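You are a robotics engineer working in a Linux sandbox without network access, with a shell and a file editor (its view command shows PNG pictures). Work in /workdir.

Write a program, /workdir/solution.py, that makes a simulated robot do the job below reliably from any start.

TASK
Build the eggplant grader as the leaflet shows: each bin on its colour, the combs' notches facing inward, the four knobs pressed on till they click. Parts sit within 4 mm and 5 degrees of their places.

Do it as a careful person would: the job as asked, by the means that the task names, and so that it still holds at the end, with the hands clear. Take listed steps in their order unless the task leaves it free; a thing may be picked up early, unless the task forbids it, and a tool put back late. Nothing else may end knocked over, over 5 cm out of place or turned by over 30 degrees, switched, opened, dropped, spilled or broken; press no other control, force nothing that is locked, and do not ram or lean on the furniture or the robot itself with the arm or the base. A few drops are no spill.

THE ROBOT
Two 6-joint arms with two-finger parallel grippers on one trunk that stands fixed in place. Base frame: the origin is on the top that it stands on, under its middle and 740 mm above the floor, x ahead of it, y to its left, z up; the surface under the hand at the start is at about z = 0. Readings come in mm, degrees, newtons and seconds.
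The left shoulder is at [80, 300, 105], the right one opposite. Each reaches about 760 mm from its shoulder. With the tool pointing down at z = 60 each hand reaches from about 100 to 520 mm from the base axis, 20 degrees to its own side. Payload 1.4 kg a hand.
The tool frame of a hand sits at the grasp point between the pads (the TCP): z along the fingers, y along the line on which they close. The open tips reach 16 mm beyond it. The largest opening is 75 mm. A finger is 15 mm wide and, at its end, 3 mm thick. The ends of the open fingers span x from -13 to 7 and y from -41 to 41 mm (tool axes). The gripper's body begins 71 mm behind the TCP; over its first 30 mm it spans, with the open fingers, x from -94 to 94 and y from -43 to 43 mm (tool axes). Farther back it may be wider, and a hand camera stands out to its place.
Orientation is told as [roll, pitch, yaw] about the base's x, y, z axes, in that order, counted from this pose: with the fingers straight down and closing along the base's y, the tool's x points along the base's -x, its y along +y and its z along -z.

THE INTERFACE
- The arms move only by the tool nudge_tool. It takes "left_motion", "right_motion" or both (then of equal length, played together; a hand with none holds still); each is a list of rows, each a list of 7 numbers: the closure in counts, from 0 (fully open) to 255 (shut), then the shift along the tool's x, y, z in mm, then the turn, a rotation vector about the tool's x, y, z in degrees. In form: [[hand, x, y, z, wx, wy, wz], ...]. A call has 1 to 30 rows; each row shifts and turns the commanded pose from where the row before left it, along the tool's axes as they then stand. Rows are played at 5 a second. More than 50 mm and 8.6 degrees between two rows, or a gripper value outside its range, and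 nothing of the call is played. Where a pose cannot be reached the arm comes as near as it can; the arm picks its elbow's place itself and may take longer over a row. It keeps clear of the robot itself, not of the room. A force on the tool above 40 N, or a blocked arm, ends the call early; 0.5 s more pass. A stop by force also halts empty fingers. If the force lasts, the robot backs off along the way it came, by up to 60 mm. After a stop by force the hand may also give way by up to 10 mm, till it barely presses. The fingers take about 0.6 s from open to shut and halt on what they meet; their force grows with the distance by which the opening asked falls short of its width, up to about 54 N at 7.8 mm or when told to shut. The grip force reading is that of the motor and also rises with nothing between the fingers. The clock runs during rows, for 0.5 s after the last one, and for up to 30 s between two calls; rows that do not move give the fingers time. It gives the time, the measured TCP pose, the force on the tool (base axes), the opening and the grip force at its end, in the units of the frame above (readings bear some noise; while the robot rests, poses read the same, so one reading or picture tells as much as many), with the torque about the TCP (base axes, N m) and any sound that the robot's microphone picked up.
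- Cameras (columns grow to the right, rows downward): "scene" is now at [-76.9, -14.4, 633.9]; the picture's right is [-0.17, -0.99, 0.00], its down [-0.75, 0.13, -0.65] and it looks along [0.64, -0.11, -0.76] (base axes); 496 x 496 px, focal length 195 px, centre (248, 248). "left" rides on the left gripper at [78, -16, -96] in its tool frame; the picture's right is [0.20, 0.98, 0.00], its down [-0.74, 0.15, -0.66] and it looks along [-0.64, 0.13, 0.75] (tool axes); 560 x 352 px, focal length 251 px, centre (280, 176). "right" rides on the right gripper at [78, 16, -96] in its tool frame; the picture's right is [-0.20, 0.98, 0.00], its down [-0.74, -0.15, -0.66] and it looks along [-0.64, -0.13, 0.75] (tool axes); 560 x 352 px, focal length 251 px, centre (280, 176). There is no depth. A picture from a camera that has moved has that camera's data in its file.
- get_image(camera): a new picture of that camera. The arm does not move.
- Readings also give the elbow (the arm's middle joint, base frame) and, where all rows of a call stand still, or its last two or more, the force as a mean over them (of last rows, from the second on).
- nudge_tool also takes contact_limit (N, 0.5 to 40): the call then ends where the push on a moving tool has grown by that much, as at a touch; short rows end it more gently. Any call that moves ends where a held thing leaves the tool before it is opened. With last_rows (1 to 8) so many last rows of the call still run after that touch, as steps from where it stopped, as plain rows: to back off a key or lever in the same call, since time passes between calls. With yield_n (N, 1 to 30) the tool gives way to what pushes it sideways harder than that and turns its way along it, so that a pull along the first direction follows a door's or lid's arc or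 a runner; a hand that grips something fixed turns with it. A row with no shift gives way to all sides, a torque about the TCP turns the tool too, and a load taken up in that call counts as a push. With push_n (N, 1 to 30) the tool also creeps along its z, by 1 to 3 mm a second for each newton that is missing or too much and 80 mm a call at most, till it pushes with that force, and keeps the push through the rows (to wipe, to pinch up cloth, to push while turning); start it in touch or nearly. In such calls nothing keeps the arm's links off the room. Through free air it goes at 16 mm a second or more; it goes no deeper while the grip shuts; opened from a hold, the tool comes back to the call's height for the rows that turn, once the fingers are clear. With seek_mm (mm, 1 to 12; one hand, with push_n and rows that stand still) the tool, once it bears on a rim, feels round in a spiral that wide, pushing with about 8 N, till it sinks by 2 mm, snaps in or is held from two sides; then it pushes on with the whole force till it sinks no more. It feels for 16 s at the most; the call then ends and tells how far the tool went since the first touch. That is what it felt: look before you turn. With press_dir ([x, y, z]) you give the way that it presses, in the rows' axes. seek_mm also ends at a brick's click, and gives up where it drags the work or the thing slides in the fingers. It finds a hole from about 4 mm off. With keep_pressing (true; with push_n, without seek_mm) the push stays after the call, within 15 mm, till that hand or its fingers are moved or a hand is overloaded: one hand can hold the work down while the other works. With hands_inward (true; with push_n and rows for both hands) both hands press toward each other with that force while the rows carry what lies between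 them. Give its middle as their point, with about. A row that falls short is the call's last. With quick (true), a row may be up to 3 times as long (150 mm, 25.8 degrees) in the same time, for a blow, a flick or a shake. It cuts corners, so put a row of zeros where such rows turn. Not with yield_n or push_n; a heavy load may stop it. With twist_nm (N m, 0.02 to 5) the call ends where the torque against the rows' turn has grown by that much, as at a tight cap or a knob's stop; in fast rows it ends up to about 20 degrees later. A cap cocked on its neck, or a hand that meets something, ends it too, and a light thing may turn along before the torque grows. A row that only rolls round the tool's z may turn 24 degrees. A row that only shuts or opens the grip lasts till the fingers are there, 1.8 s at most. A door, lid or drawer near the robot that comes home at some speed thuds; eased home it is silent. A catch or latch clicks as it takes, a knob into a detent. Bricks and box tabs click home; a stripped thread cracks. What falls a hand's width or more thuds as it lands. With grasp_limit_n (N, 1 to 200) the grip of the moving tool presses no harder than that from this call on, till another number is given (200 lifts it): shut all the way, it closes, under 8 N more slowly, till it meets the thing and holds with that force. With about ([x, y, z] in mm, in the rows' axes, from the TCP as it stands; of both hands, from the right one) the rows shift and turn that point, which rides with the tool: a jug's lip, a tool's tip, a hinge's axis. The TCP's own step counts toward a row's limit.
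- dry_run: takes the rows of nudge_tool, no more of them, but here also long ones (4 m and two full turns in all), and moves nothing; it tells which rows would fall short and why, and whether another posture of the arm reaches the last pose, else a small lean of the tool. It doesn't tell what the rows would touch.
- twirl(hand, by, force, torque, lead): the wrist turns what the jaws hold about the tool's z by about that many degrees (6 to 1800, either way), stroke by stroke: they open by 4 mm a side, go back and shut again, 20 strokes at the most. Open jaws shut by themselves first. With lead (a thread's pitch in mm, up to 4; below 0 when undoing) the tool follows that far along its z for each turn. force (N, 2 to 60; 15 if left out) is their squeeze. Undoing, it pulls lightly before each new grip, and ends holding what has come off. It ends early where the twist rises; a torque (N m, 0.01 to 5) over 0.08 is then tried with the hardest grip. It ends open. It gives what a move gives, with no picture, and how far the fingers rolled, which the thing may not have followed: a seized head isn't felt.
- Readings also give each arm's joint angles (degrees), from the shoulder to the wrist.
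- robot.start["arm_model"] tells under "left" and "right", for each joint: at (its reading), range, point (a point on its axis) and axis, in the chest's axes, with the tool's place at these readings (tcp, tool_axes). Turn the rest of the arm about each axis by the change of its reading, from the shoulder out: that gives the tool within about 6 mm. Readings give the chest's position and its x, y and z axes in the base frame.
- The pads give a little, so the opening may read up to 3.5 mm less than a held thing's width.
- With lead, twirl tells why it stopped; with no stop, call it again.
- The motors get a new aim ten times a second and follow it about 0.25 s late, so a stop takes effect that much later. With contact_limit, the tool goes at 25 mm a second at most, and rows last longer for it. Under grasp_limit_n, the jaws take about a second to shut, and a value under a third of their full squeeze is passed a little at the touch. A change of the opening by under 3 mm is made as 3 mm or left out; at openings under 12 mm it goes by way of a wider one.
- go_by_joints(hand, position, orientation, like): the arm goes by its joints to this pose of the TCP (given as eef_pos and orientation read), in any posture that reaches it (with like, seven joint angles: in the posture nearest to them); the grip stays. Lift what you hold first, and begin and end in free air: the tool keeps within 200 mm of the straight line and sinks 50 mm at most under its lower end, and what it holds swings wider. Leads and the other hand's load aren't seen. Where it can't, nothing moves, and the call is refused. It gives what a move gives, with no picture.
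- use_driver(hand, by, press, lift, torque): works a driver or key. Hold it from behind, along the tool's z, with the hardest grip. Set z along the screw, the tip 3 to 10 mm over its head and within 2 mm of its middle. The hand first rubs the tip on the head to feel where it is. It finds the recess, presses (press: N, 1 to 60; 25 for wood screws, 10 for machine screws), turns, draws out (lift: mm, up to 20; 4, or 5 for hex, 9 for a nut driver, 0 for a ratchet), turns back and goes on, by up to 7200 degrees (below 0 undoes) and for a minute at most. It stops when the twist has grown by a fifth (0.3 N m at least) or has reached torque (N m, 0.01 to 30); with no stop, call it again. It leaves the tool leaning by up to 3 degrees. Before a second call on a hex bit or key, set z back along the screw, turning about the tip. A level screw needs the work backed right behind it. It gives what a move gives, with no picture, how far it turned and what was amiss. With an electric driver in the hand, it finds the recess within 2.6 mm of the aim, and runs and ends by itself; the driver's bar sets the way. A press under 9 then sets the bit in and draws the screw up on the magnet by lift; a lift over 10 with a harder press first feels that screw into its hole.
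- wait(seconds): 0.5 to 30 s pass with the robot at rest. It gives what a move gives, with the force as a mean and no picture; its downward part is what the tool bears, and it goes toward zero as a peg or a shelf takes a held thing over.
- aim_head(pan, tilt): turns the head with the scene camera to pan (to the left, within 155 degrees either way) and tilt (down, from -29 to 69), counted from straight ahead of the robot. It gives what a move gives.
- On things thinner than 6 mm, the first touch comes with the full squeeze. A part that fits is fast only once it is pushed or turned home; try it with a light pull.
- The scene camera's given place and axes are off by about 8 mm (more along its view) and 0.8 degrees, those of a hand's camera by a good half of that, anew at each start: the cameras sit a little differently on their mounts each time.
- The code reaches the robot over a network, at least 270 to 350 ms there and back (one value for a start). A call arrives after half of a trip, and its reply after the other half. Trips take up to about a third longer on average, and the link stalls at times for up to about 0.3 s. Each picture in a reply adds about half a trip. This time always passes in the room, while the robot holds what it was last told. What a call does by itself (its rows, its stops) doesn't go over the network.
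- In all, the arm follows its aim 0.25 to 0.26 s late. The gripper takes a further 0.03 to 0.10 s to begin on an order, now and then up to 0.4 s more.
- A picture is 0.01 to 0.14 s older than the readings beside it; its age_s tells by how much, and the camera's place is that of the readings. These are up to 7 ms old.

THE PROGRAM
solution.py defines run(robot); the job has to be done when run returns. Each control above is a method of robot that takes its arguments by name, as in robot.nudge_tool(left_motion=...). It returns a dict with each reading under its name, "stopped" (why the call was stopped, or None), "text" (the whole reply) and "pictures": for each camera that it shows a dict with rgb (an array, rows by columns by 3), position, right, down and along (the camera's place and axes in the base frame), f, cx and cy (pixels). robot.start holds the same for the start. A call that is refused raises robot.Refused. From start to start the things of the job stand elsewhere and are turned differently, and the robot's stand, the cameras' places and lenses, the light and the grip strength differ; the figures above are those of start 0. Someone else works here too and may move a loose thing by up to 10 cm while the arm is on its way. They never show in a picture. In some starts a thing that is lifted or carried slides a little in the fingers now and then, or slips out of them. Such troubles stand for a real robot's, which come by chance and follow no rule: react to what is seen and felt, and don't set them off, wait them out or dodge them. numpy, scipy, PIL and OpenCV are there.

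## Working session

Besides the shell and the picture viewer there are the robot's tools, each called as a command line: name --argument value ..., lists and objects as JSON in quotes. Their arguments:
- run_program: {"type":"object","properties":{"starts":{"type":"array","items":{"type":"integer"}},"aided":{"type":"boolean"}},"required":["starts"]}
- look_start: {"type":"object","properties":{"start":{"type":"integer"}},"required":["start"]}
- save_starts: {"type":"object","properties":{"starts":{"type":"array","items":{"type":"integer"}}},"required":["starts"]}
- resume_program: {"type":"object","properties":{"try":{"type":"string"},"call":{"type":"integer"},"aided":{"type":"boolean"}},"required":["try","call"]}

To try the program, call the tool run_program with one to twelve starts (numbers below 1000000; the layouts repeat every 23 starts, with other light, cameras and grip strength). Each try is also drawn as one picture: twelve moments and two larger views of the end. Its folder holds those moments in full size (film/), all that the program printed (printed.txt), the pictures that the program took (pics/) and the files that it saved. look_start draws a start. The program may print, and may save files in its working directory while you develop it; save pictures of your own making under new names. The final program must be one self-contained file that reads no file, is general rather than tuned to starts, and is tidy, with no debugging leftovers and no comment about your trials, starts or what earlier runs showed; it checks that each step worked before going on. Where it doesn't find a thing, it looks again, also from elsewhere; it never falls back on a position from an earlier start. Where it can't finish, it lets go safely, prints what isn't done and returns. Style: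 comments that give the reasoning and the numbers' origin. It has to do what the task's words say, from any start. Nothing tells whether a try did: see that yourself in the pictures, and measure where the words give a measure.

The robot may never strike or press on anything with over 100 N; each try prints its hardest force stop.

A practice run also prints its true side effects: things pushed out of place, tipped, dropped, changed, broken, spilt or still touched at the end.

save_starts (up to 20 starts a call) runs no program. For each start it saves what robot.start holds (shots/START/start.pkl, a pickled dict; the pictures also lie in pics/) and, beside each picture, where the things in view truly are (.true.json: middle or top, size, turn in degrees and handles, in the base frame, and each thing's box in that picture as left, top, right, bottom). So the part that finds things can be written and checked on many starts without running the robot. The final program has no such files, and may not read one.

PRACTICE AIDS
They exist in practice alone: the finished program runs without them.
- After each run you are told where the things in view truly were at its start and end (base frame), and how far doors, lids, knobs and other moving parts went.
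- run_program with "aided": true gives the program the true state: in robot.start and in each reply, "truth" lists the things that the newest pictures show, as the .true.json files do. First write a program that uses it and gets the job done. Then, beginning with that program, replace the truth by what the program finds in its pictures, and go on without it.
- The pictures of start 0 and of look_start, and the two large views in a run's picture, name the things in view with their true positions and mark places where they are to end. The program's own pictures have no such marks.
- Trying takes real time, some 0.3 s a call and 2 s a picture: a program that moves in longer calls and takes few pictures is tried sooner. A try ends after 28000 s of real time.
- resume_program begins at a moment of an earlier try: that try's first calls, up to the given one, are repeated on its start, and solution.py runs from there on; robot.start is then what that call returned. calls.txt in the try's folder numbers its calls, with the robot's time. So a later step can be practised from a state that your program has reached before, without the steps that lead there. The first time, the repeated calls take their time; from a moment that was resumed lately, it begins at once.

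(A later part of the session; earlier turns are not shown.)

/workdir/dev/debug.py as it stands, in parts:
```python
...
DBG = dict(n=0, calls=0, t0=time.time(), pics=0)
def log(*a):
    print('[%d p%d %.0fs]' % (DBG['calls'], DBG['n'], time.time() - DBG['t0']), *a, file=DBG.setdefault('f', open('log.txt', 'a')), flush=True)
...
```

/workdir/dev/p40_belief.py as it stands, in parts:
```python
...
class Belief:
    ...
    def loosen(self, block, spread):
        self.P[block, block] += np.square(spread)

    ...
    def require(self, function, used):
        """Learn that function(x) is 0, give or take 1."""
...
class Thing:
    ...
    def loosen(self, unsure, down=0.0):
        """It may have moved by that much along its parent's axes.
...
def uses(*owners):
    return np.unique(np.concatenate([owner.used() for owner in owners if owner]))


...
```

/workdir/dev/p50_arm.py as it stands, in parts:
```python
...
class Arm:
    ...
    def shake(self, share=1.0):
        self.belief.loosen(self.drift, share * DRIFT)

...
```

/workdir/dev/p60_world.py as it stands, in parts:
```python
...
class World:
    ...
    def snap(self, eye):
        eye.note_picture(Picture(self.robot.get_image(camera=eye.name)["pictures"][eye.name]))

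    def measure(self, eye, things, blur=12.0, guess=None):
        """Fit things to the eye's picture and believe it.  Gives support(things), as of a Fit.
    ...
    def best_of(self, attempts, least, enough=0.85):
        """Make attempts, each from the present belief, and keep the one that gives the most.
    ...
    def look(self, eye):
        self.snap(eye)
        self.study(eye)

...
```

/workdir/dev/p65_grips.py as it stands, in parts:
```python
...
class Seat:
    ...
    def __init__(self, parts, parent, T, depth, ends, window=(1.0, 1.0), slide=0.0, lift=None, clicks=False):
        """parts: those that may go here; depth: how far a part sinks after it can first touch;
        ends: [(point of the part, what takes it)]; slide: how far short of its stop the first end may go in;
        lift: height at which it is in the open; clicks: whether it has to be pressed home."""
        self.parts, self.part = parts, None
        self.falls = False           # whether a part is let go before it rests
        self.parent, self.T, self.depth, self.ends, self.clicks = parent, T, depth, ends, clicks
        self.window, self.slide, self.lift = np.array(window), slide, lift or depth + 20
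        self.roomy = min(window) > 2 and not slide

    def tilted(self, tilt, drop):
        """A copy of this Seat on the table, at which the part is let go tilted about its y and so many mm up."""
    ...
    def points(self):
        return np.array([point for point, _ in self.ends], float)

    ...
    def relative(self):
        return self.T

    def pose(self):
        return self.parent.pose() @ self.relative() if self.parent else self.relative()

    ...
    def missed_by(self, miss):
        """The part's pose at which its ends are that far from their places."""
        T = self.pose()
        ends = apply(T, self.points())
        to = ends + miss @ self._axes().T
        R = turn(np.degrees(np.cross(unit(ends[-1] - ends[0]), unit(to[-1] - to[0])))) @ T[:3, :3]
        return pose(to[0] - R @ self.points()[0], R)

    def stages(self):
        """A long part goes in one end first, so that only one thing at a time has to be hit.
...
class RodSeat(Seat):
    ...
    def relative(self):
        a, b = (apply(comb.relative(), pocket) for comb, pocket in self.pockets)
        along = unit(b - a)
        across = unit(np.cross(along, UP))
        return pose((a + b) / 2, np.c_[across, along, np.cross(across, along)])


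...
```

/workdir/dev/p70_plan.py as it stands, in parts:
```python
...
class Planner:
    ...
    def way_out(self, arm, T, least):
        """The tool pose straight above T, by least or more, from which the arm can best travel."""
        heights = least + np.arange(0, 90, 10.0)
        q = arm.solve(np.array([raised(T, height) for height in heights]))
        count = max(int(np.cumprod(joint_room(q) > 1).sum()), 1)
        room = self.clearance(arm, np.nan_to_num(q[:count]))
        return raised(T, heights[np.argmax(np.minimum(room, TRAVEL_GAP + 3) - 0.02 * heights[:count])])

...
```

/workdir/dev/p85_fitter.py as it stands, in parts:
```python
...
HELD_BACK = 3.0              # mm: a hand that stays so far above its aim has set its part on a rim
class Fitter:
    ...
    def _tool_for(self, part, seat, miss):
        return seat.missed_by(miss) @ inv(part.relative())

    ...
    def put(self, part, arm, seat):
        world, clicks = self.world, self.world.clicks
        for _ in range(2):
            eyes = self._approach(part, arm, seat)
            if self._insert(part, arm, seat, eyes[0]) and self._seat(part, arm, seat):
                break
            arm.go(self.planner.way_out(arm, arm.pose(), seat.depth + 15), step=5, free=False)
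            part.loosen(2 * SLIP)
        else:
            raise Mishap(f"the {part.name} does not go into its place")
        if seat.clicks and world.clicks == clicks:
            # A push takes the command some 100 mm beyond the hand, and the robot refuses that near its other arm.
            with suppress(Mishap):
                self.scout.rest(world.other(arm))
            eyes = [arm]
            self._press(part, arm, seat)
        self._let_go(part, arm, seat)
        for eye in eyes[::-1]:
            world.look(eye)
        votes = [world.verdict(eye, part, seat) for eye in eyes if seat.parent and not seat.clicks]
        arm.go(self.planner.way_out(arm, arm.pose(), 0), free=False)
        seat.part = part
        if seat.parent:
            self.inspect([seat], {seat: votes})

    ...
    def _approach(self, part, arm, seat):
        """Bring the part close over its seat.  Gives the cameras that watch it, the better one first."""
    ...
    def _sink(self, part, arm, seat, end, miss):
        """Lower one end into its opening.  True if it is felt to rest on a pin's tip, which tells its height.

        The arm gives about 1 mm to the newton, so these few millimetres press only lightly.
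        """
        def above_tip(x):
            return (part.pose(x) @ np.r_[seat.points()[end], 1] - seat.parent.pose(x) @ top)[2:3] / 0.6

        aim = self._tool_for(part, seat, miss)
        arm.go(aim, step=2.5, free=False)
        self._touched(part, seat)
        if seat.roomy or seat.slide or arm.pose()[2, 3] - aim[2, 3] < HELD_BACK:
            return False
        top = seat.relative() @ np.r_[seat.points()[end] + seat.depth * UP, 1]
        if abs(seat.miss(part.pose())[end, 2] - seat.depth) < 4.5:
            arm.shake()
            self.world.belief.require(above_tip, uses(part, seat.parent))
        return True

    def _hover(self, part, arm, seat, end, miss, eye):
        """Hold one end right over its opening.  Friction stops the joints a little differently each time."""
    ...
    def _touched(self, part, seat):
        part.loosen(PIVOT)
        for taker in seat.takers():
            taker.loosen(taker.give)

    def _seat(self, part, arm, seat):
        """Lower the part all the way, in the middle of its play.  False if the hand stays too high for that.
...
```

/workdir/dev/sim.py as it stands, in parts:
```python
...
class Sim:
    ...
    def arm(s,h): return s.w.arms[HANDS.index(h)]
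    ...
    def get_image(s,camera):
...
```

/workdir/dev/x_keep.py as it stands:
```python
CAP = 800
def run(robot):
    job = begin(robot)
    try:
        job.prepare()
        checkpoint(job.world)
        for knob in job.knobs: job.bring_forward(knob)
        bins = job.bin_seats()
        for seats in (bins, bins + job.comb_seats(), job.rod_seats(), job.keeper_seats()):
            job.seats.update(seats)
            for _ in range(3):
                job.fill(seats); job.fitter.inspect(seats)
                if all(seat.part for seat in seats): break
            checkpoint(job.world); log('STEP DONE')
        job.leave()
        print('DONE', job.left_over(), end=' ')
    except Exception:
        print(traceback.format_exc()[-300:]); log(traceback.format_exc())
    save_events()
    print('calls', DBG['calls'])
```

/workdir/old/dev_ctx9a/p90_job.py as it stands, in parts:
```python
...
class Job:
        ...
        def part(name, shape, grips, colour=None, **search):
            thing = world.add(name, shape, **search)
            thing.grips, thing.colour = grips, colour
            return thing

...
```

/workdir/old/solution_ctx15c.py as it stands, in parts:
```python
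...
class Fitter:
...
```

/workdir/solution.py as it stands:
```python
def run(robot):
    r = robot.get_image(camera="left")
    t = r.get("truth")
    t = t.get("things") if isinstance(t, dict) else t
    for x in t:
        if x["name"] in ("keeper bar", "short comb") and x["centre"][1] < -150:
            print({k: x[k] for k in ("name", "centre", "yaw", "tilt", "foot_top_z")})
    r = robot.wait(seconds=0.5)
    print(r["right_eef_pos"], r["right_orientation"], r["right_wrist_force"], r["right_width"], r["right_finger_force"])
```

```bash
cd /workdir && cp old/solution_ctx15c.py solution.py
sed -n 1,260p dev/p60_world.py
```

```text
# ---------------------------------------------------------------------------
# The world: looking at things and finding them
# ---------------------------------------------------------------------------

TABLE_AREA = ((0, 760), (-720, 580))       # where things are searched for
FARTHEST = 650.0                           # from an arm's axis: beyond that no hand gets down to the table
FOUND_SCORE = 0.42                         # of a search; a plain view scores 0.7 and more
GOOD_SHARE = 0.55                          # of a thing's edges; a plain view shows 0.7 and more
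CLOSE_VIEW = 0.6                           # pixels a mm
ASTRAY = spread(3, 3, 3, 2)                # how far off its seat a part lies that has caught on the rim


class World:
    def __init__(self, robot):
        self.robot = robot
        self.belief = Belief()
        self.head = Head(self.belief, robot.start)
        self.arms = [Arm(robot, self.belief, hand, self.note) for hand in HANDS]
        self.things = []
        self.at_work = []                  # the things that the step under way depends on
        self.decoys = []                   # (name, place) of what looked like a thing but was not
        self.clicks = 0                    # how many have been heard
        self.time = robot.start["t"]
        self.stand = stand_shape()
        self.random = np.random.default_rng(0)

    def add(self, kind, *args, **options):
        self.things.append(kind(self.belief, *args, **options))
        return self.things[-1]

    def note(self, reply):
        self.time = reply["t"]
        self.clicks += bool(re.search("heard.*(snap|click)", reply["text"]))
        for arm in self.arms:
            arm.note(reply)

    def other(self, arm):
        return self.arms[arm is self.arms[0]]

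    def known(self):
        return [thing for thing in self.things if thing.found()]

    def family(self, thing):
        return [thing] + [t for child in self.things if child.parent is thing for t in self.family(child)]

    def save(self):
        return self.belief.x.copy(), self.belief.P.copy(), [(t.parent, t.anchor, t.viewpoints) for t in self.things]

    def restore(self, saved):
        self.belief.x, self.belief.P = saved[0].copy(), saved[1].copy()
        for thing, state in zip(self.things, saved[2]):
            thing.parent, thing.anchor, thing.viewpoints = state

    # --- what a camera should see

    def _owners(self):
        return self.known() + self.arms

    def _shapes(self):
        return [t.shape for t in self.known()] + [gripper_shape(arm.opening()) for arm in self.arms] + [self.stand]

    def _poses(self):
        return np.array([owner.pose() for owner in self._owners()] + [np.eye(4)])

    def bodies(self, eye):
        """All that is known, as (shape, pose in the camera)."""
        return list(zip(self._shapes(), inv(eye.camera()) @ self._poses()))

    def blinds(self, eye):
        """The balls of the arms (up to the hands' bodies) that hide things from a camera, in its axes."""
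        balls = np.concatenate([arm.balls()[:LINK_BALLS + 7 * (arm is not eye)] for arm in self.arms])
        balls[:, :3] = apply(inv(eye.camera()), balls[:, :3])
        return balls[np.linalg.norm(balls[:, :3], axis=1) > balls[:, 3] + 10]

    def numbers(self, things):
        owners = self._owners()
        return [owners.index(t) for t in things]

    def outline(self, eye, things):
        return Outline(eye.picture, self.bodies(eye), self.numbers(things), self.blinds(eye))

    def magnification(self, eye, T):
        """Pixels a mm for a thing at T."""
        return eye.picture.f / np.linalg.norm(eye.camera()[:3, 3] - T[:3, 3])

    def _viewpoint(self, eye, thing):
        return (inv(thing.pose()) @ eye.camera())[:3, 3]

    def _novelty(self, eye, thing):
        """Pictures from the same side err alike, so each further one is worth less."""
        here = self._viewpoint(eye, thing)
        return 1 / (1 + sum(np.linalg.norm(here - there) < 25 for there in thing.viewpoints[-12:])) ** 0.8

    # --- measuring

    def snap(self, eye):
        eye.note_picture(Picture(self.robot.get_image(camera=eye.name)["pictures"][eye.name]))

    def measure(self, eye, things, blur=12.0, guess=None):
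        """Fit things to the eye's picture and believe it.  Gives support(things), as of a Fit.

        guess(place, size) may tell where the fit begins; place(w) is the first thing's pose in the camera.
        """
        belief, wanted, poses = self.belief, self.numbers(things), self._poses()
        moving = list(things) + [eye] * (eye in self.arms)

        def place(x):
            poses[self.numbers(moving)] = [owner.pose(x) for owner in moving]
            return inv(eye.camera(x)) @ poses

        before = place(belief.x)
        D = belief.directions(lambda x: np.concatenate([difference(*pair) for pair in
                                                        zip(place(x)[wanted], before[wanted])]), uses(eye, *things))
        w = guess(lambda v: place(belief.x + D @ v)[wanted[0]], D.shape[1]) if guess else np.zeros(D.shape[1])
        worth = np.zeros(len(poses))
        worth[wanted] = [1.0 if thing is eye else self._novelty(eye, thing) for thing in things]
        fit = Fit(eye.picture, self._shapes(), worth, self.blinds(eye), lambda v: place(belief.x + D @ v), w, blur)
        belief.take(D, fit.w, fit.cov)
        return lambda some=things: fit.support(self.numbers(some))

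    def best_of(self, attempts, least, enough=0.85):
        """Make attempts, each from the present belief, and keep the one that gives the most.

        Gives that much.  If it is no more than least, the belief stays as it was.
        """
        saved = best = self.save()
        most = 0.0
        for attempt in attempts:
            value = attempt()
            if value > max(most, least):
                best = self.save()
            most = max(most, value)
            self.restore(saved)
            if most > enough:
                break
        self.restore(best)
        return most

    def sight_fingers(self, arm):
        """Learn from the fingers in a picture how the hand's camera sits on its mount."""
        def attempt():
            return self.measure(arm, [arm], 8.0, lambda _, size: 0.9 * self.random.normal(size=size))()[1]

        self.snap(arm)
        return self.best_of([attempt] * 8, GOOD_SHARE) > GOOD_SHARE

    def align(self, eye, thing):
        """Measure a thing that may lie far from where the picture should show it.  Gives its share."""
        def attempt():
            count, share = self.measure(eye, family, 6.0, lambda place, size: best_guess(
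                eye.picture, self._marks(thing), place, size, self.random))()
            return share * (count >= 10)

        family = self.family(thing)
        return self.best_of([attempt] * 3, GOOD_SHARE, 0.7)

    def look(self, eye):
        self.snap(eye)
        self.study(eye)

    def study(self, eye):
        """Learn from the eye's picture about all things in it, and notice those that have moved."""
        known = self.known()
        if not known:
            return
        counts = np.bincount(self.outline(eye, known).body, minlength=len(known))
        for thing in known:
            thing.seen = 0.0
        things = [t for t, count in zip(known, counts) if count >= 10]
        if not things:
            return
        saved = self.save()
        support = self.measure(eye, things)
        if support()[1] < GOOD_SHARE:              # perhaps it is the camera that is elsewhere
            first = self.save()
            self.restore(saved)
            eye.shake(4)
            shaken, second = self.save(), self.measure(eye, things)
            if second()[1] > support()[1] + 0.1:
                support, saved = second, shaken
            else:
                self.restore(first)
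        shares = {t: support([t]) for t in things}
        doubtful = [t for t in things if shares[t][1] < GOOD_SHARE]
        if doubtful:
            self.restore(saved)
            if len(doubtful) < len(things):
                self.measure(eye, [t for t in things if t not in doubtful])
        for thing in things:
            count, share = shares[thing]
            close = self.magnification(eye, thing.pose()) > CLOSE_VIEW
            if thing in doubtful and thing in self.at_work and count >= 10 and close:
                share = self._look_closer(eye, thing)
            thing.seen = share * (share > 0.45 and count >= 10)
            thing.missed = share < 0.3 and count >= 20 and close or thing.missed and not thing.seen
            if thing.seen:
                thing.viewpoints.append(self._viewpoint(eye, thing))

    def _look_closer(self, eye, thing):
        """Try whether a thing has slipped or been moved.  Gives the share of its edges found."""
        def loosened(what, *unsure):
            what.loosen(*unsure)
            return self.measure(eye, self.family(what))()[1] - 0.12

        def searched():
            return self.find(eye, root, reach=150) - 0.15

        root = thing.root()
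        attempts = [lambda: self.measure(eye, [thing])()[1]]
        if thing.parent in self.arms:
            attempts.append(lambda: loosened(thing, SLIP * [1.5, 5, 1.5, 5, 5, 5], 6.0))
        elif thing.parent:
            attempts.append(lambda: loosened(thing, spread(4, 3, 2, 2)))
        if not root.parent:
            attempts.append(lambda: loosened(root, spread(5, 0, 0, 3)))
        if not isinstance(root, Part):             # a part may lie on something, which one picture does not tell
            attempts.append(searched)
        return self.best_of(attempts, 0.4, GOOD_SHARE)

    # --- searching

    def _marks(self, thing):
        """The marks of a thing and of what lies on it, in its axes."""
        marks = [(paint, heights, *np.array(pair, float)) for paint, heights, *pair in thing.shape.marks]
        return marks + [(paint, heights, *apply(child.relative(), pair)) for child in self.things
                        if child.parent is thing for paint, heights, *pair in self._marks(child)]

    def _hidden(self, eye, family):
        """Gives hidden(paint, height): the pixels where other things may hide or mimic such a mark."""
        picture, to_camera = eye.picture, inv(eye.camera())
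        robot = np.zeros((picture.height, picture.width), np.uint8)
        for ball in self.blinds(eye):
            if ball[2] > ball[3] / 2:
                cv2.fillConvexPoly(robot, picture.silhouette(ball[:3] + ball[3] * BALL_CORNERS), 1)
        owners = self.known() + [None] * 3
        solids = [(owner, paint, apply(T, corners))
                  for owner, shape, T in zip(owners, self._shapes(), self._poses()) if owner not in family
                  for corners, paint in zip(shape.corners, shape.paints)]

        def hidden(paint, height):
            mask = robot.copy()
            for owner, other, corners in solids:
                if owner is None or TONE[other] == TONE[PAINT[paint]] or corners[:, 2].max() > height + 15:
                    seen = apply(to_camera, corners)
                    if seen[:, 2].max() > 10:
                        cv2.fillConvexPoly(mask, picture.silhouette(seen), 1)
            return cv2.dilate(mask, np.ones((5, 5), np.uint8)) > 0

        return hidden

    def candidates(self, eye, thing, reach=None):
        """Search the eye's picture for a thing on the table, with what lies on it: [(score, pose)]."""
        height = -thing.shape.low[2]
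        marks = [(paint, heights, on + height * UP, beside + height * UP) for paint, heights, on, beside in self._marks(thing)]
        area = [(c - reach, c + reach) for c in thing.pose()[:2, 3]] if reach else TABLE_AREA
        peaks = search(eye.picture, eye.camera(), marks, self._hidden(eye, self.family(thing)), area,
                       thing.grain, thing.period)
```

```bash
cd /workdir && sed -n 1,202p dev/p40_belief.py | grep -v '^$' | head -175; grep -n "def way_out" -A14 dev/p70_plan.py
```

```text
# ---------------------------------------------------------------------------
# What is believed: one Kalman filter over the arms' errors and the things' poses
# ---------------------------------------------------------------------------
class Belief:
    """Mean x and covariance P.  Functions of x come with the entries that they use."""
    def __init__(self):
        self.x, self.P = np.zeros(0), np.zeros((0, 0))
    def add(self, spread):
        block = len(self.x) + np.arange(len(spread))
        self.x = np.r_[self.x, np.zeros(len(spread))]
        self.P = block_diag(self.P, np.diag(np.square(spread)))
        return block
    def loosen(self, block, spread):
        self.P[block, block] += np.square(spread)
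    def fade(self, block, keep, spread):
        """Forget all but a share of what is known beyond the block's usual spread."""
        self.x[block] *= keep
        self.P[block] *= keep
        self.P[:, block] *= keep
        self.loosen(block, np.sqrt(1 - keep ** 2) * np.asarray(spread))
    def slopes(self, function, used):
        def of_used(values):
            x = self.x.copy()
            x[used] = values
            return function(x)
        A = np.zeros((len(function(self.x)), len(self.x)))
        A[:, used] = jacobian(of_used, self.x[used])
        return A
    def covariance(self, function, used):
        A = self.slopes(function, used)
        return A @ self.P @ A.T
    def directions(self, function, used):
        """Columns D such that x + D w, with w of unit spread, covers all that function can tell."""
        A = self.slopes(function, used)
        values, vectors = np.linalg.eigh(A @ self.P @ A.T)
        return self.P @ A.T @ vectors[:, values > 1e-5] / np.sqrt(values[values > 1e-5])
    def take(self, D, w, cov):
        self.x = self.x + D @ w
        self.P = self.P - D @ (np.eye(len(w)) - cov) @ D.T
    def require(self, function, used):
        """Learn that function(x) is 0, give or take 1."""
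        D = self.directions(function, used)
        w = np.zeros(D.shape[1])
        for _ in range(3):
            J = jacobian(lambda v: function(self.x + D @ v), w)
            H = J.T @ J + np.eye(len(w))
            w = w - np.linalg.solve(H, J.T @ function(self.x + D @ w) + w)
        self.take(D, w, np.linalg.inv(H))
def spread(across, up, tilt, yaw):
    """Spreads of a pose (mm, degrees) for a parent whose z is up."""
    return np.array([across, across, up, tilt, tilt, yaw], float)
def difference(A, B):
    """Shift and turn from pose B to pose A, along the axes that both are given in."""
    return np.r_[A[:3, 3] - B[:3, 3], rotvec(A[:3, :3] @ B[:3, :3].T)]
class Thing:
    """Something whose pose is believed relative to its parent: a thing, a hand, or the table (None)."""
    def __init__(self, belief, name, shape, grain=4.0, period=180.0, proof=0.55):
        self.belief, self.name, self.shape = belief, name, shape
        self.grain, self.period = grain, period      # step of a search for it; its yaw's period
        self.proof = proof                           # the share of its edges that makes sure of it
        self.block = belief.add(np.zeros(6))
        self.parent = self.anchor = None
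        self.last_pose = None                        # where it was when it was lost
        self.give = np.zeros(6)                      # how far it may move at a light touch
        self.seen = 0.0                              # the share of its edges, if the newest picture showed it there
        self.missed = False                          # whether a picture showed that it is not there
        self.confirmed = False                       # whether a hand's camera has shown it there
        self.fallen = False                          # whether it lies where it may be in the way
        self.viewpoints = []                         # from where it was seen lately, in its axes
    def found(self):
        return self.anchor is not None and (not isinstance(self.parent, Thing) or self.parent.found())
    def forget(self):
        if self.found():
            self.last_pose = self.pose()
        self.parent = self.anchor = None
        self.confirmed = self.missed = False
    def root(self):
        """What it lies on, or that lies on, down to the table."""
        return self.parent.root() if isinstance(self.parent, Thing) else self
    def relative(self, x=None):
        v = (self.belief.x if x is None else x)[self.block]
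        return pose(self.anchor[:3, 3] + v[:3], turn(v[3:]) @ self.anchor[:3, :3])
    def pose(self, x=None):
        return self.parent.pose(x) @ self.relative(x) if self.parent else self.relative(x)
    def middle(self):
        return apply(self.pose(), self.shape.middle())
    def used(self):
        return np.r_[self.block, self.parent.used()] if self.parent else self.block
    def put(self, parent, T, unsure):
        self.parent, self.anchor, self.viewpoints = parent, T, []
        self.belief.fade(self.block, 0.0, unsure)
    def attach(self, parent, turned=np.eye(4)):
        """Change the parent (and the own axes, for ones that look alike), keeping what is known."""
        def relative(x):
            return (inv(parent.pose(x)) if parent else np.eye(4)) @ self.pose(x) @ turned
        belief, anchor = self.belief, relative(self.belief.x)
        F = np.eye(len(belief.x))
        F[self.block] = belief.slopes(lambda x: difference(relative(x), anchor), uses(self, parent))
        belief.P = F @ belief.P @ F.T
        belief.x[self.block] = 0
        self.parent, self.anchor, self.viewpoints = parent, anchor, []
    def loosen(self, unsure, down=0.0):
        """It may have moved by that much along its parent's axes.
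        In a hand it turns about the pinch, and its weight may also have drawn it so far down.
        """
        moves = np.diag(unsure).astype(float)
        if isinstance(self.parent, Arm):
            moves[3:, :3] = np.cross(np.radians(moves[3:, 3:]), self.relative()[:3, 3] - PINCH * UP)
            moves = np.r_[moves, [np.r_[down * self.parent.pose()[2, :3], 0, 0, 0]]]
        self.belief.P[np.ix_(self.block, self.block)] += moves.T @ moves
    def rests_at(self, place, play):
        """Learn that it has sunk into a place on its parent, where it has so many mm of play."""
        def off(x):
            T = self.relative(x)
            return np.r_[(T - place)[:3, 3] / [play, play, 0.15], (T - place)[2, :2] / np.radians(0.1)]
        if self.relative()[:2, 1] @ place[:2, 1] < 0:          # one end looks like the other
            place = place @ flat(0, 0, 180)
        self.belief.require(off, self.block)
class Part(Thing):
    """A thing that is to be built in."""
    def __init__(self, belief, name, shape, grips, colour=None, topples=(), **search):
        """topples: the tilts about its y, from upright, at which it may come to rest after a fall."""
        super().__init__(belief, name, shape, **search)
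        self.grips, self.colour, self.topples = grips, colour, topples
        self.faces = np.array([np.eye(3)] + [rot("z", yaw) @ rot("y", -tilt) for tilt in topples for yaw in (0, 180)])
        self.failures = []                           # the Moves that went wrong, or None where there was none
    def rests_on_table(self):
        """Learn that its middle is as low as it can be, unless it is clearly higher than that."""
        least = (self.shape.high - self.shape.low).min() / 2
        if self.middle()[2] < least + 1:
            self.belief.require(lambda x: (apply(self.pose(x), self.shape.middle())[2:] - least) / 0.3, self.block)
    def toppled(self):
        return bool(self.topples) and self.pose()[2, 2] < 0.7
def uses(*owners):
    return np.unique(np.concatenate([owner.used() for owner in owners if owner]))
class Head:
    """The scene camera."""
    name = "scene"
    def __init__(self, belief, start):
        self.belief = belief
        self.picture = Picture(start["pictures"]["scene"])
        self.mount = belief.add([6, 6, 9, 0.8, 0.8, 0.8])          # as the interface tells
        self.play = belief.add(np.zeros(6))
        self.trunk = belief.add([6, 6, 0, 0, 0, 2.5])              # the arms' frame is a little off the head's
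    def note_picture(self, picture):
        self.picture = picture
    def camera(self, x=None):
        x = self.belief.x if x is None else x
        return twist(x[self.trunk]) @ self.picture.camera @ twist(x[self.mount] + x[self.play])
    def used(self):
        return np.r_[self.mount, self.play, self.trunk]
    def shake(self, share=1.0):
        self.belief.fade(self.play, 0.0, share * np.array([1, 1, 1, 0.2, 0.2, 0.2]))
121:    def way_out(self, arm, T, least):
122-        """The tool pose straight above T, by least or more, from which the arm can best travel."""
123-        heights = least + np.arange(0, 90, 10.0)
124-        q = arm.solve(np.array([raised(T, height) for height in heights]))
125-        count = max(int(np.cumprod(joint_room(q) > 1).sum()), 1)
126-        room = self.clearance(arm, np.nan_to_num(q[:count]))
127-        return raised(T, heights[np.argmax(np.minimum(room, TRAVEL_GAP + 3) - 0.02 * heights[:count])])
128-
129-    # --- views
130-
131-    def _clear_ones(self, arm, q, **options):
132-        q = q[(joint_room(q) > 4) & (np.abs(q[:, 0]) < 100)]
133-        return q[self.clearance(arm, q, **options) >= TRAVEL_GAP + 5] if len(q) else q
134-
135-    def views(self, arm, target, distances, unlike=(), **options):
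```

```bash
cd /workdir && cat dev/ed.py && python3 - <<'E'
import sys; sys.path.insert(0,'dev')
def sub(f,a,b):
    s=open(f).read(); assert s.count(a)==1,(f,a,s.count(a)); open(f,'w').write(s.replace(a,b))
F='dev/p85_fitter.py'
sub(F,'''                break
            arm.go(self.planner.way_out(arm, arm.pose(), seat.depth + 15), step=5, free=False)
''','''                break
            if seat.on_pins and len(seat.ends) == 2:
                self._level(part, arm, seat, eyes)
            arm.go(self.planner.way_out(arm, arm.pose(), seat.depth + 15), step=5, free=False)
''')
sub(F,'''        def above_tip(x):
            return (part.pose(x) @ np.r_[seat.points()[end], 1] - seat.parent.pose(x) @ top)[2:3] / 0.6

        aim = self._tool_for(part, seat, miss)
''','''        aim = self._tool_for(part, seat, miss)
''')
sub(F,'''        if seat.roomy or seat.slide or arm.pose()[2, 3] - aim[2, 3] < HELD_BACK:
            return False
        top = seat.relative() @ np.r_[seat.points()[end] + seat.depth * UP, 1]
        if abs(seat.miss(part.pose())[end, 2] - seat.depth) < 4.5:
            arm.shake()
            self.world.belief.require(above_tip, uses(part, seat.parent))
        return True
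''','''        if not seat.on_pins or arm.pose()[2, 3] - aim[2, 3] < HELD_BACK:
            return False
        if abs(seat.miss(part.pose())[end, 2] - seat.depth) < 4.5:
            arm.shake()
            self._rests_on_tip(part, seat, end)
        return True

    def _rests_on_tip(self, part, seat, end):
        def above_tip(x):
            return (part.pose(x) @ np.r_[seat.points()[end], 1] - seat.parent.pose(x) @ top)[2:3] / 0.6

        top = seat.relative() @ np.r_[seat.points()[end] + seat.depth * UP, 1]
        self.world.belief.require(above_tip, uses(part, seat.parent))

    def _level(self, part, arm, seat, eyes):
        """Raise the low end of a bar whose other end has stayed on its pin's tip.

        The pins' length makes that 7 degrees, about all that the hole allows: lifted so, the bar would jam and take
        the comb along.  It has turned in the fingers farther than a fit can follow, so each end is tried as the high one.
        """
        def high_at(end):
            part.loosen(4 * PIVOT)
            self._rests_on_tip(part, seat, end)
            return np.mean([self.world.measure(eye, [part, seat.parent])([part])[1] for eye in eyes])

        for eye in eyes:
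            self.world.snap(eye)
        self.world.best_of([partial(high_at, end) for end in (0, 1)], 0.3, 1.0)
        miss = seat.miss(part.pose())
        miss[:, 2] = miss[:, 2].max()
        arm.go(self._tool_for(part, seat, miss), step=2.5, free=False)
''')
sub('dev/p65_grips.py','''        self.roomy = min(window) > 2 and not slide
''','''        self.roomy = min(window) > 2 and not slide
        self.on_pins = not (self.roomy or slide)
''')
E
cat > dev/x_jam.py <<'E'
CAP = 1100
RNG = np.random.default_rng(int(time.time() * 1e6) % 2 ** 31)
def truth_of(w, eye, part, seat, tag):
    t = w.robot.get_image(camera=eye.name).get('truth')
    t = t.get('things') if isinstance(t, dict) else t
    here = seat.pose()[:2, 3]
    out = ['%s z%s tilt %s' % (x['name'][:6], x['foot_top_z'], x['tilt']) for x in t or [] if x['name'] in ('keeper bar', 'short comb', 'tall comb') and np.linalg.norm(np.array(x['centre'][:2]) - here) < 60]
    log('JAM', tag, out, 'belief z', seat.miss(part.pose())[:, 2])
_put = Fitter.put
_best_of = World.best_of
def jam_put(self, part, arm, seat):
    w = self.world
    if 'keeper' in part.name and seat.parent and DBG.setdefault('jams', {}).get(seat, 0) == 0:
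        DBG['jams'][seat] = 1
        for k in range(3):
            eyes = self._approach(part, arm, seat)
            bad = [0, 1, int(RNG.integers(2))][k]
            off = np.zeros((2, 3)); off[bad, 0] = RNG.choice([-1, 1]) * RNG.uniform(3, 4.5)
            st = seat.stages()
            self._hover(part, arm, seat, 0, st[0].hover + off, eyes[0])
            arm.go(self._tool_for(part, seat, st[0].sunk + off), step=2.5, free=False); self._touched(part, seat)
            if bad == 1:
                w.look(eyes[0]); self._hover(part, arm, seat, 1, st[1].hover + off, eyes[0])
            else:
                for _ in range(3): arm.go(self._tool_for(part, seat, st[1].hover + off), step=4)
            arm.go(self._tool_for(part, seat, st[1].sunk + off), step=2.5, free=False); self._touched(part, seat)
            T = seat.T; seat.T = inv(seat.parent.pose()) @ seat.missed_by(off)
            ok = self._seat(part, arm, seat); seat.T = T
            arm.lift = part.grips.weight
            truth_of(w, eyes[0], part, seat, 'bad %d seated %s F %.0f eyes %d' % (bad, ok, arm.force[2], len(eyes)))
            if not ok:
                def spy(self, attempts, *a):
                    def logged(f):
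                        def g():
                            v = f(); log('JAM   share %.2f' % v, seat.miss(part.pose())[:, 2]); return v
                        return g
                    return _best_of(self, [logged(f) for f in attempts], *a)
                World.best_of = spy
                self._level(part, arm, seat, eyes)
                World.best_of = _best_of
                truth_of(w, eyes[0], part, seat, '  levelled')
            arm.go(self.planner.way_out(arm, arm.pose(), seat.depth + 15), step=5, free=False)
            part.loosen(2 * SLIP)
            truth_of(w, eyes[0], part, seat, '  lifted')
    _put(self, part, arm, seat)
Fitter.put = jam_put
E
sed '1d' dev/x_keep.py >> dev/x_jam.py; ./build.sh x_jam; grep -n "def support" -A16 dev/p30_vision.py; sed -n 1,60p dev/t_sim.py
```

```text
def sub(f, a, b, n=1):
    f = f if '/' in f else __import__('glob').glob('/workdir/dev/%s*.py' % f)[0]
    s = open(f).read()
    assert s.count(a) >= 1, (f, a)
    open(f, 'w').write(s.replace(a, b) if n == 0 else s.replace(a, b, n))
def cut(f, start, end, new):
    f = __import__('glob').glob('/workdir/dev/%s*.py' % f)[0]
    s = open(f).read(); a = s.index(start); b = s.index(end, a) if end else len(s)
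    open(f, 'w').write(s[:a] + new + s[b:])
3324 solution.py
255:    def support(self, bodies):
256-        """How many points of these bodies were in view, and what share of their edges was found.
257-
258-        Short edges count nearly as much as long ones: only they show a slide along the long ones.
259-        """
260-        rows = np.isin(self.matches.body, bodies)
261-        weight = (self.matches.fellows ** -0.6 * np.where(self.matches.faint, 0.4, 1))[rows]
262-        return int(rows.sum()), float(weight @ self.sure[rows] / max(weight.sum(), 1e-9))
263-
264-
265-def jacobian(function, x, step=1e-3):
266-    y = function(x)
267-    return np.array([(function(x + step * e) - y) / step for e in np.eye(len(x))]).T.reshape(len(y), len(x))
268-
269-
270-def search(picture, camera, marks, hidden, area, grain, period):
271-    """The likeliest level poses (score, x, y, yaw) of a thing with these marks, best first.
# python3 dev/t_sim.py x_name start : run that experiment on the offline stand-in, in /tmp/sim/START
import glob,pickle,json,sys,os,shutil
for f in sorted(glob.glob('/workdir/dev/p[0-9]*.py')): exec(compile(open(f).read(),f,'exec'))
import time
class Fake:
    def __init__(s,n): s.start=pickle.load(open(f'/workdir/shots/{n}/start.pkl','rb'))
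exec('def truth'+open('/workdir/dev/load.py').read().split('def truth')[1])
exec(compile(open('/workdir/dev/sim.py').read(),'sim.py','exec'))
n=int(sys.argv[2]);d=f'/tmp/sim/{n}';shutil.rmtree(d,ignore_errors=True);os.makedirs(d);os.chdir(d)
sim=Sim(n)
for f in ('debug',sys.argv[1]): exec(compile(open(f'/workdir/dev/{f}.py').read(),f,'exec'))
_b=begin
def begin(*a):
    j=_b(*a)
    for t in j.world.things:
        if hasattr(t,'grips'): t.grips.weight=0.0
    return j
run(sim)
for t in sim.w.things[2:]:
    T=inv(sim.j.base.pose())@t.pose()
    if hasattr(t,'grips') and np.abs(T[:2,3]).max()<160: print(t.name,T[:3,3],'%.1f'%yaw_of(T),end='; ')
```

```bash
cd /workdir; OMP_NUM_THREADS=1 timeout 560 python3 dev/t_sim.py x_jam 4 | cut -c1-300; grep JAM /tmp/sim/4/log.txt | head -20 | cut -c1-200
```

```text
DONE ['knob', 'knob', 'knob', 'knob'] calls 601
yellow bin [-91.    0.1  12.7] -0.0; orange bin [-30.3   0.1  12.3] -0.2; red bin [31.1 -0.6 11.6] 179.8; blue bin [90.8  0.2 12.1] -0.2; green comb [-139.3   -0.5   11.9] 0.1; white comb [139.3  -0.3  11.9] -179.9; rod [-1.2 61.  97.7] 95.2; rod [-0.5 19.8 97.5] 91.2; rod [  0.7 -20.6  98.3] 87.2; 
[410 p143 114s] JAM bad 0 seated True F 0 eyes 2 [] belief z [0.2 0.3]
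[412 p143 114s] JAM   lifted [] belief z [48.8 49.2]
[430 p150 120s] JAM bad 1 seated True F 0 eyes 2 [] belief z [-0.7 -0.4]
[432 p150 120s] JAM   lifted [] belief z [47.6 47.9]
[449 p155 124s] JAM bad 0 seated True F 0 eyes 2 [] belief z [0.2 0.1]
[451 p155 125s] JAM   lifted [] belief z [48.5 48.3]
[527 p180 148s] JAM bad 0 seated True F 0 eyes 2 [] belief z [0.4 0.6]
[529 p180 148s] JAM   lifted [] belief z [48.9 49. ]
[546 p187 154s] JAM bad 1 seated True F 0 eyes 2 [] belief z [0.5 0.3]
[548 p187 154s] JAM   lifted [] belief z [48.6 48.3]
[565 p194 160s] JAM bad 1 seated True F 0 eyes 2 [] belief z [-0.  -0.1]
[567 p194 160s] JAM   lifted [] belief z [48.1 48. ]
```

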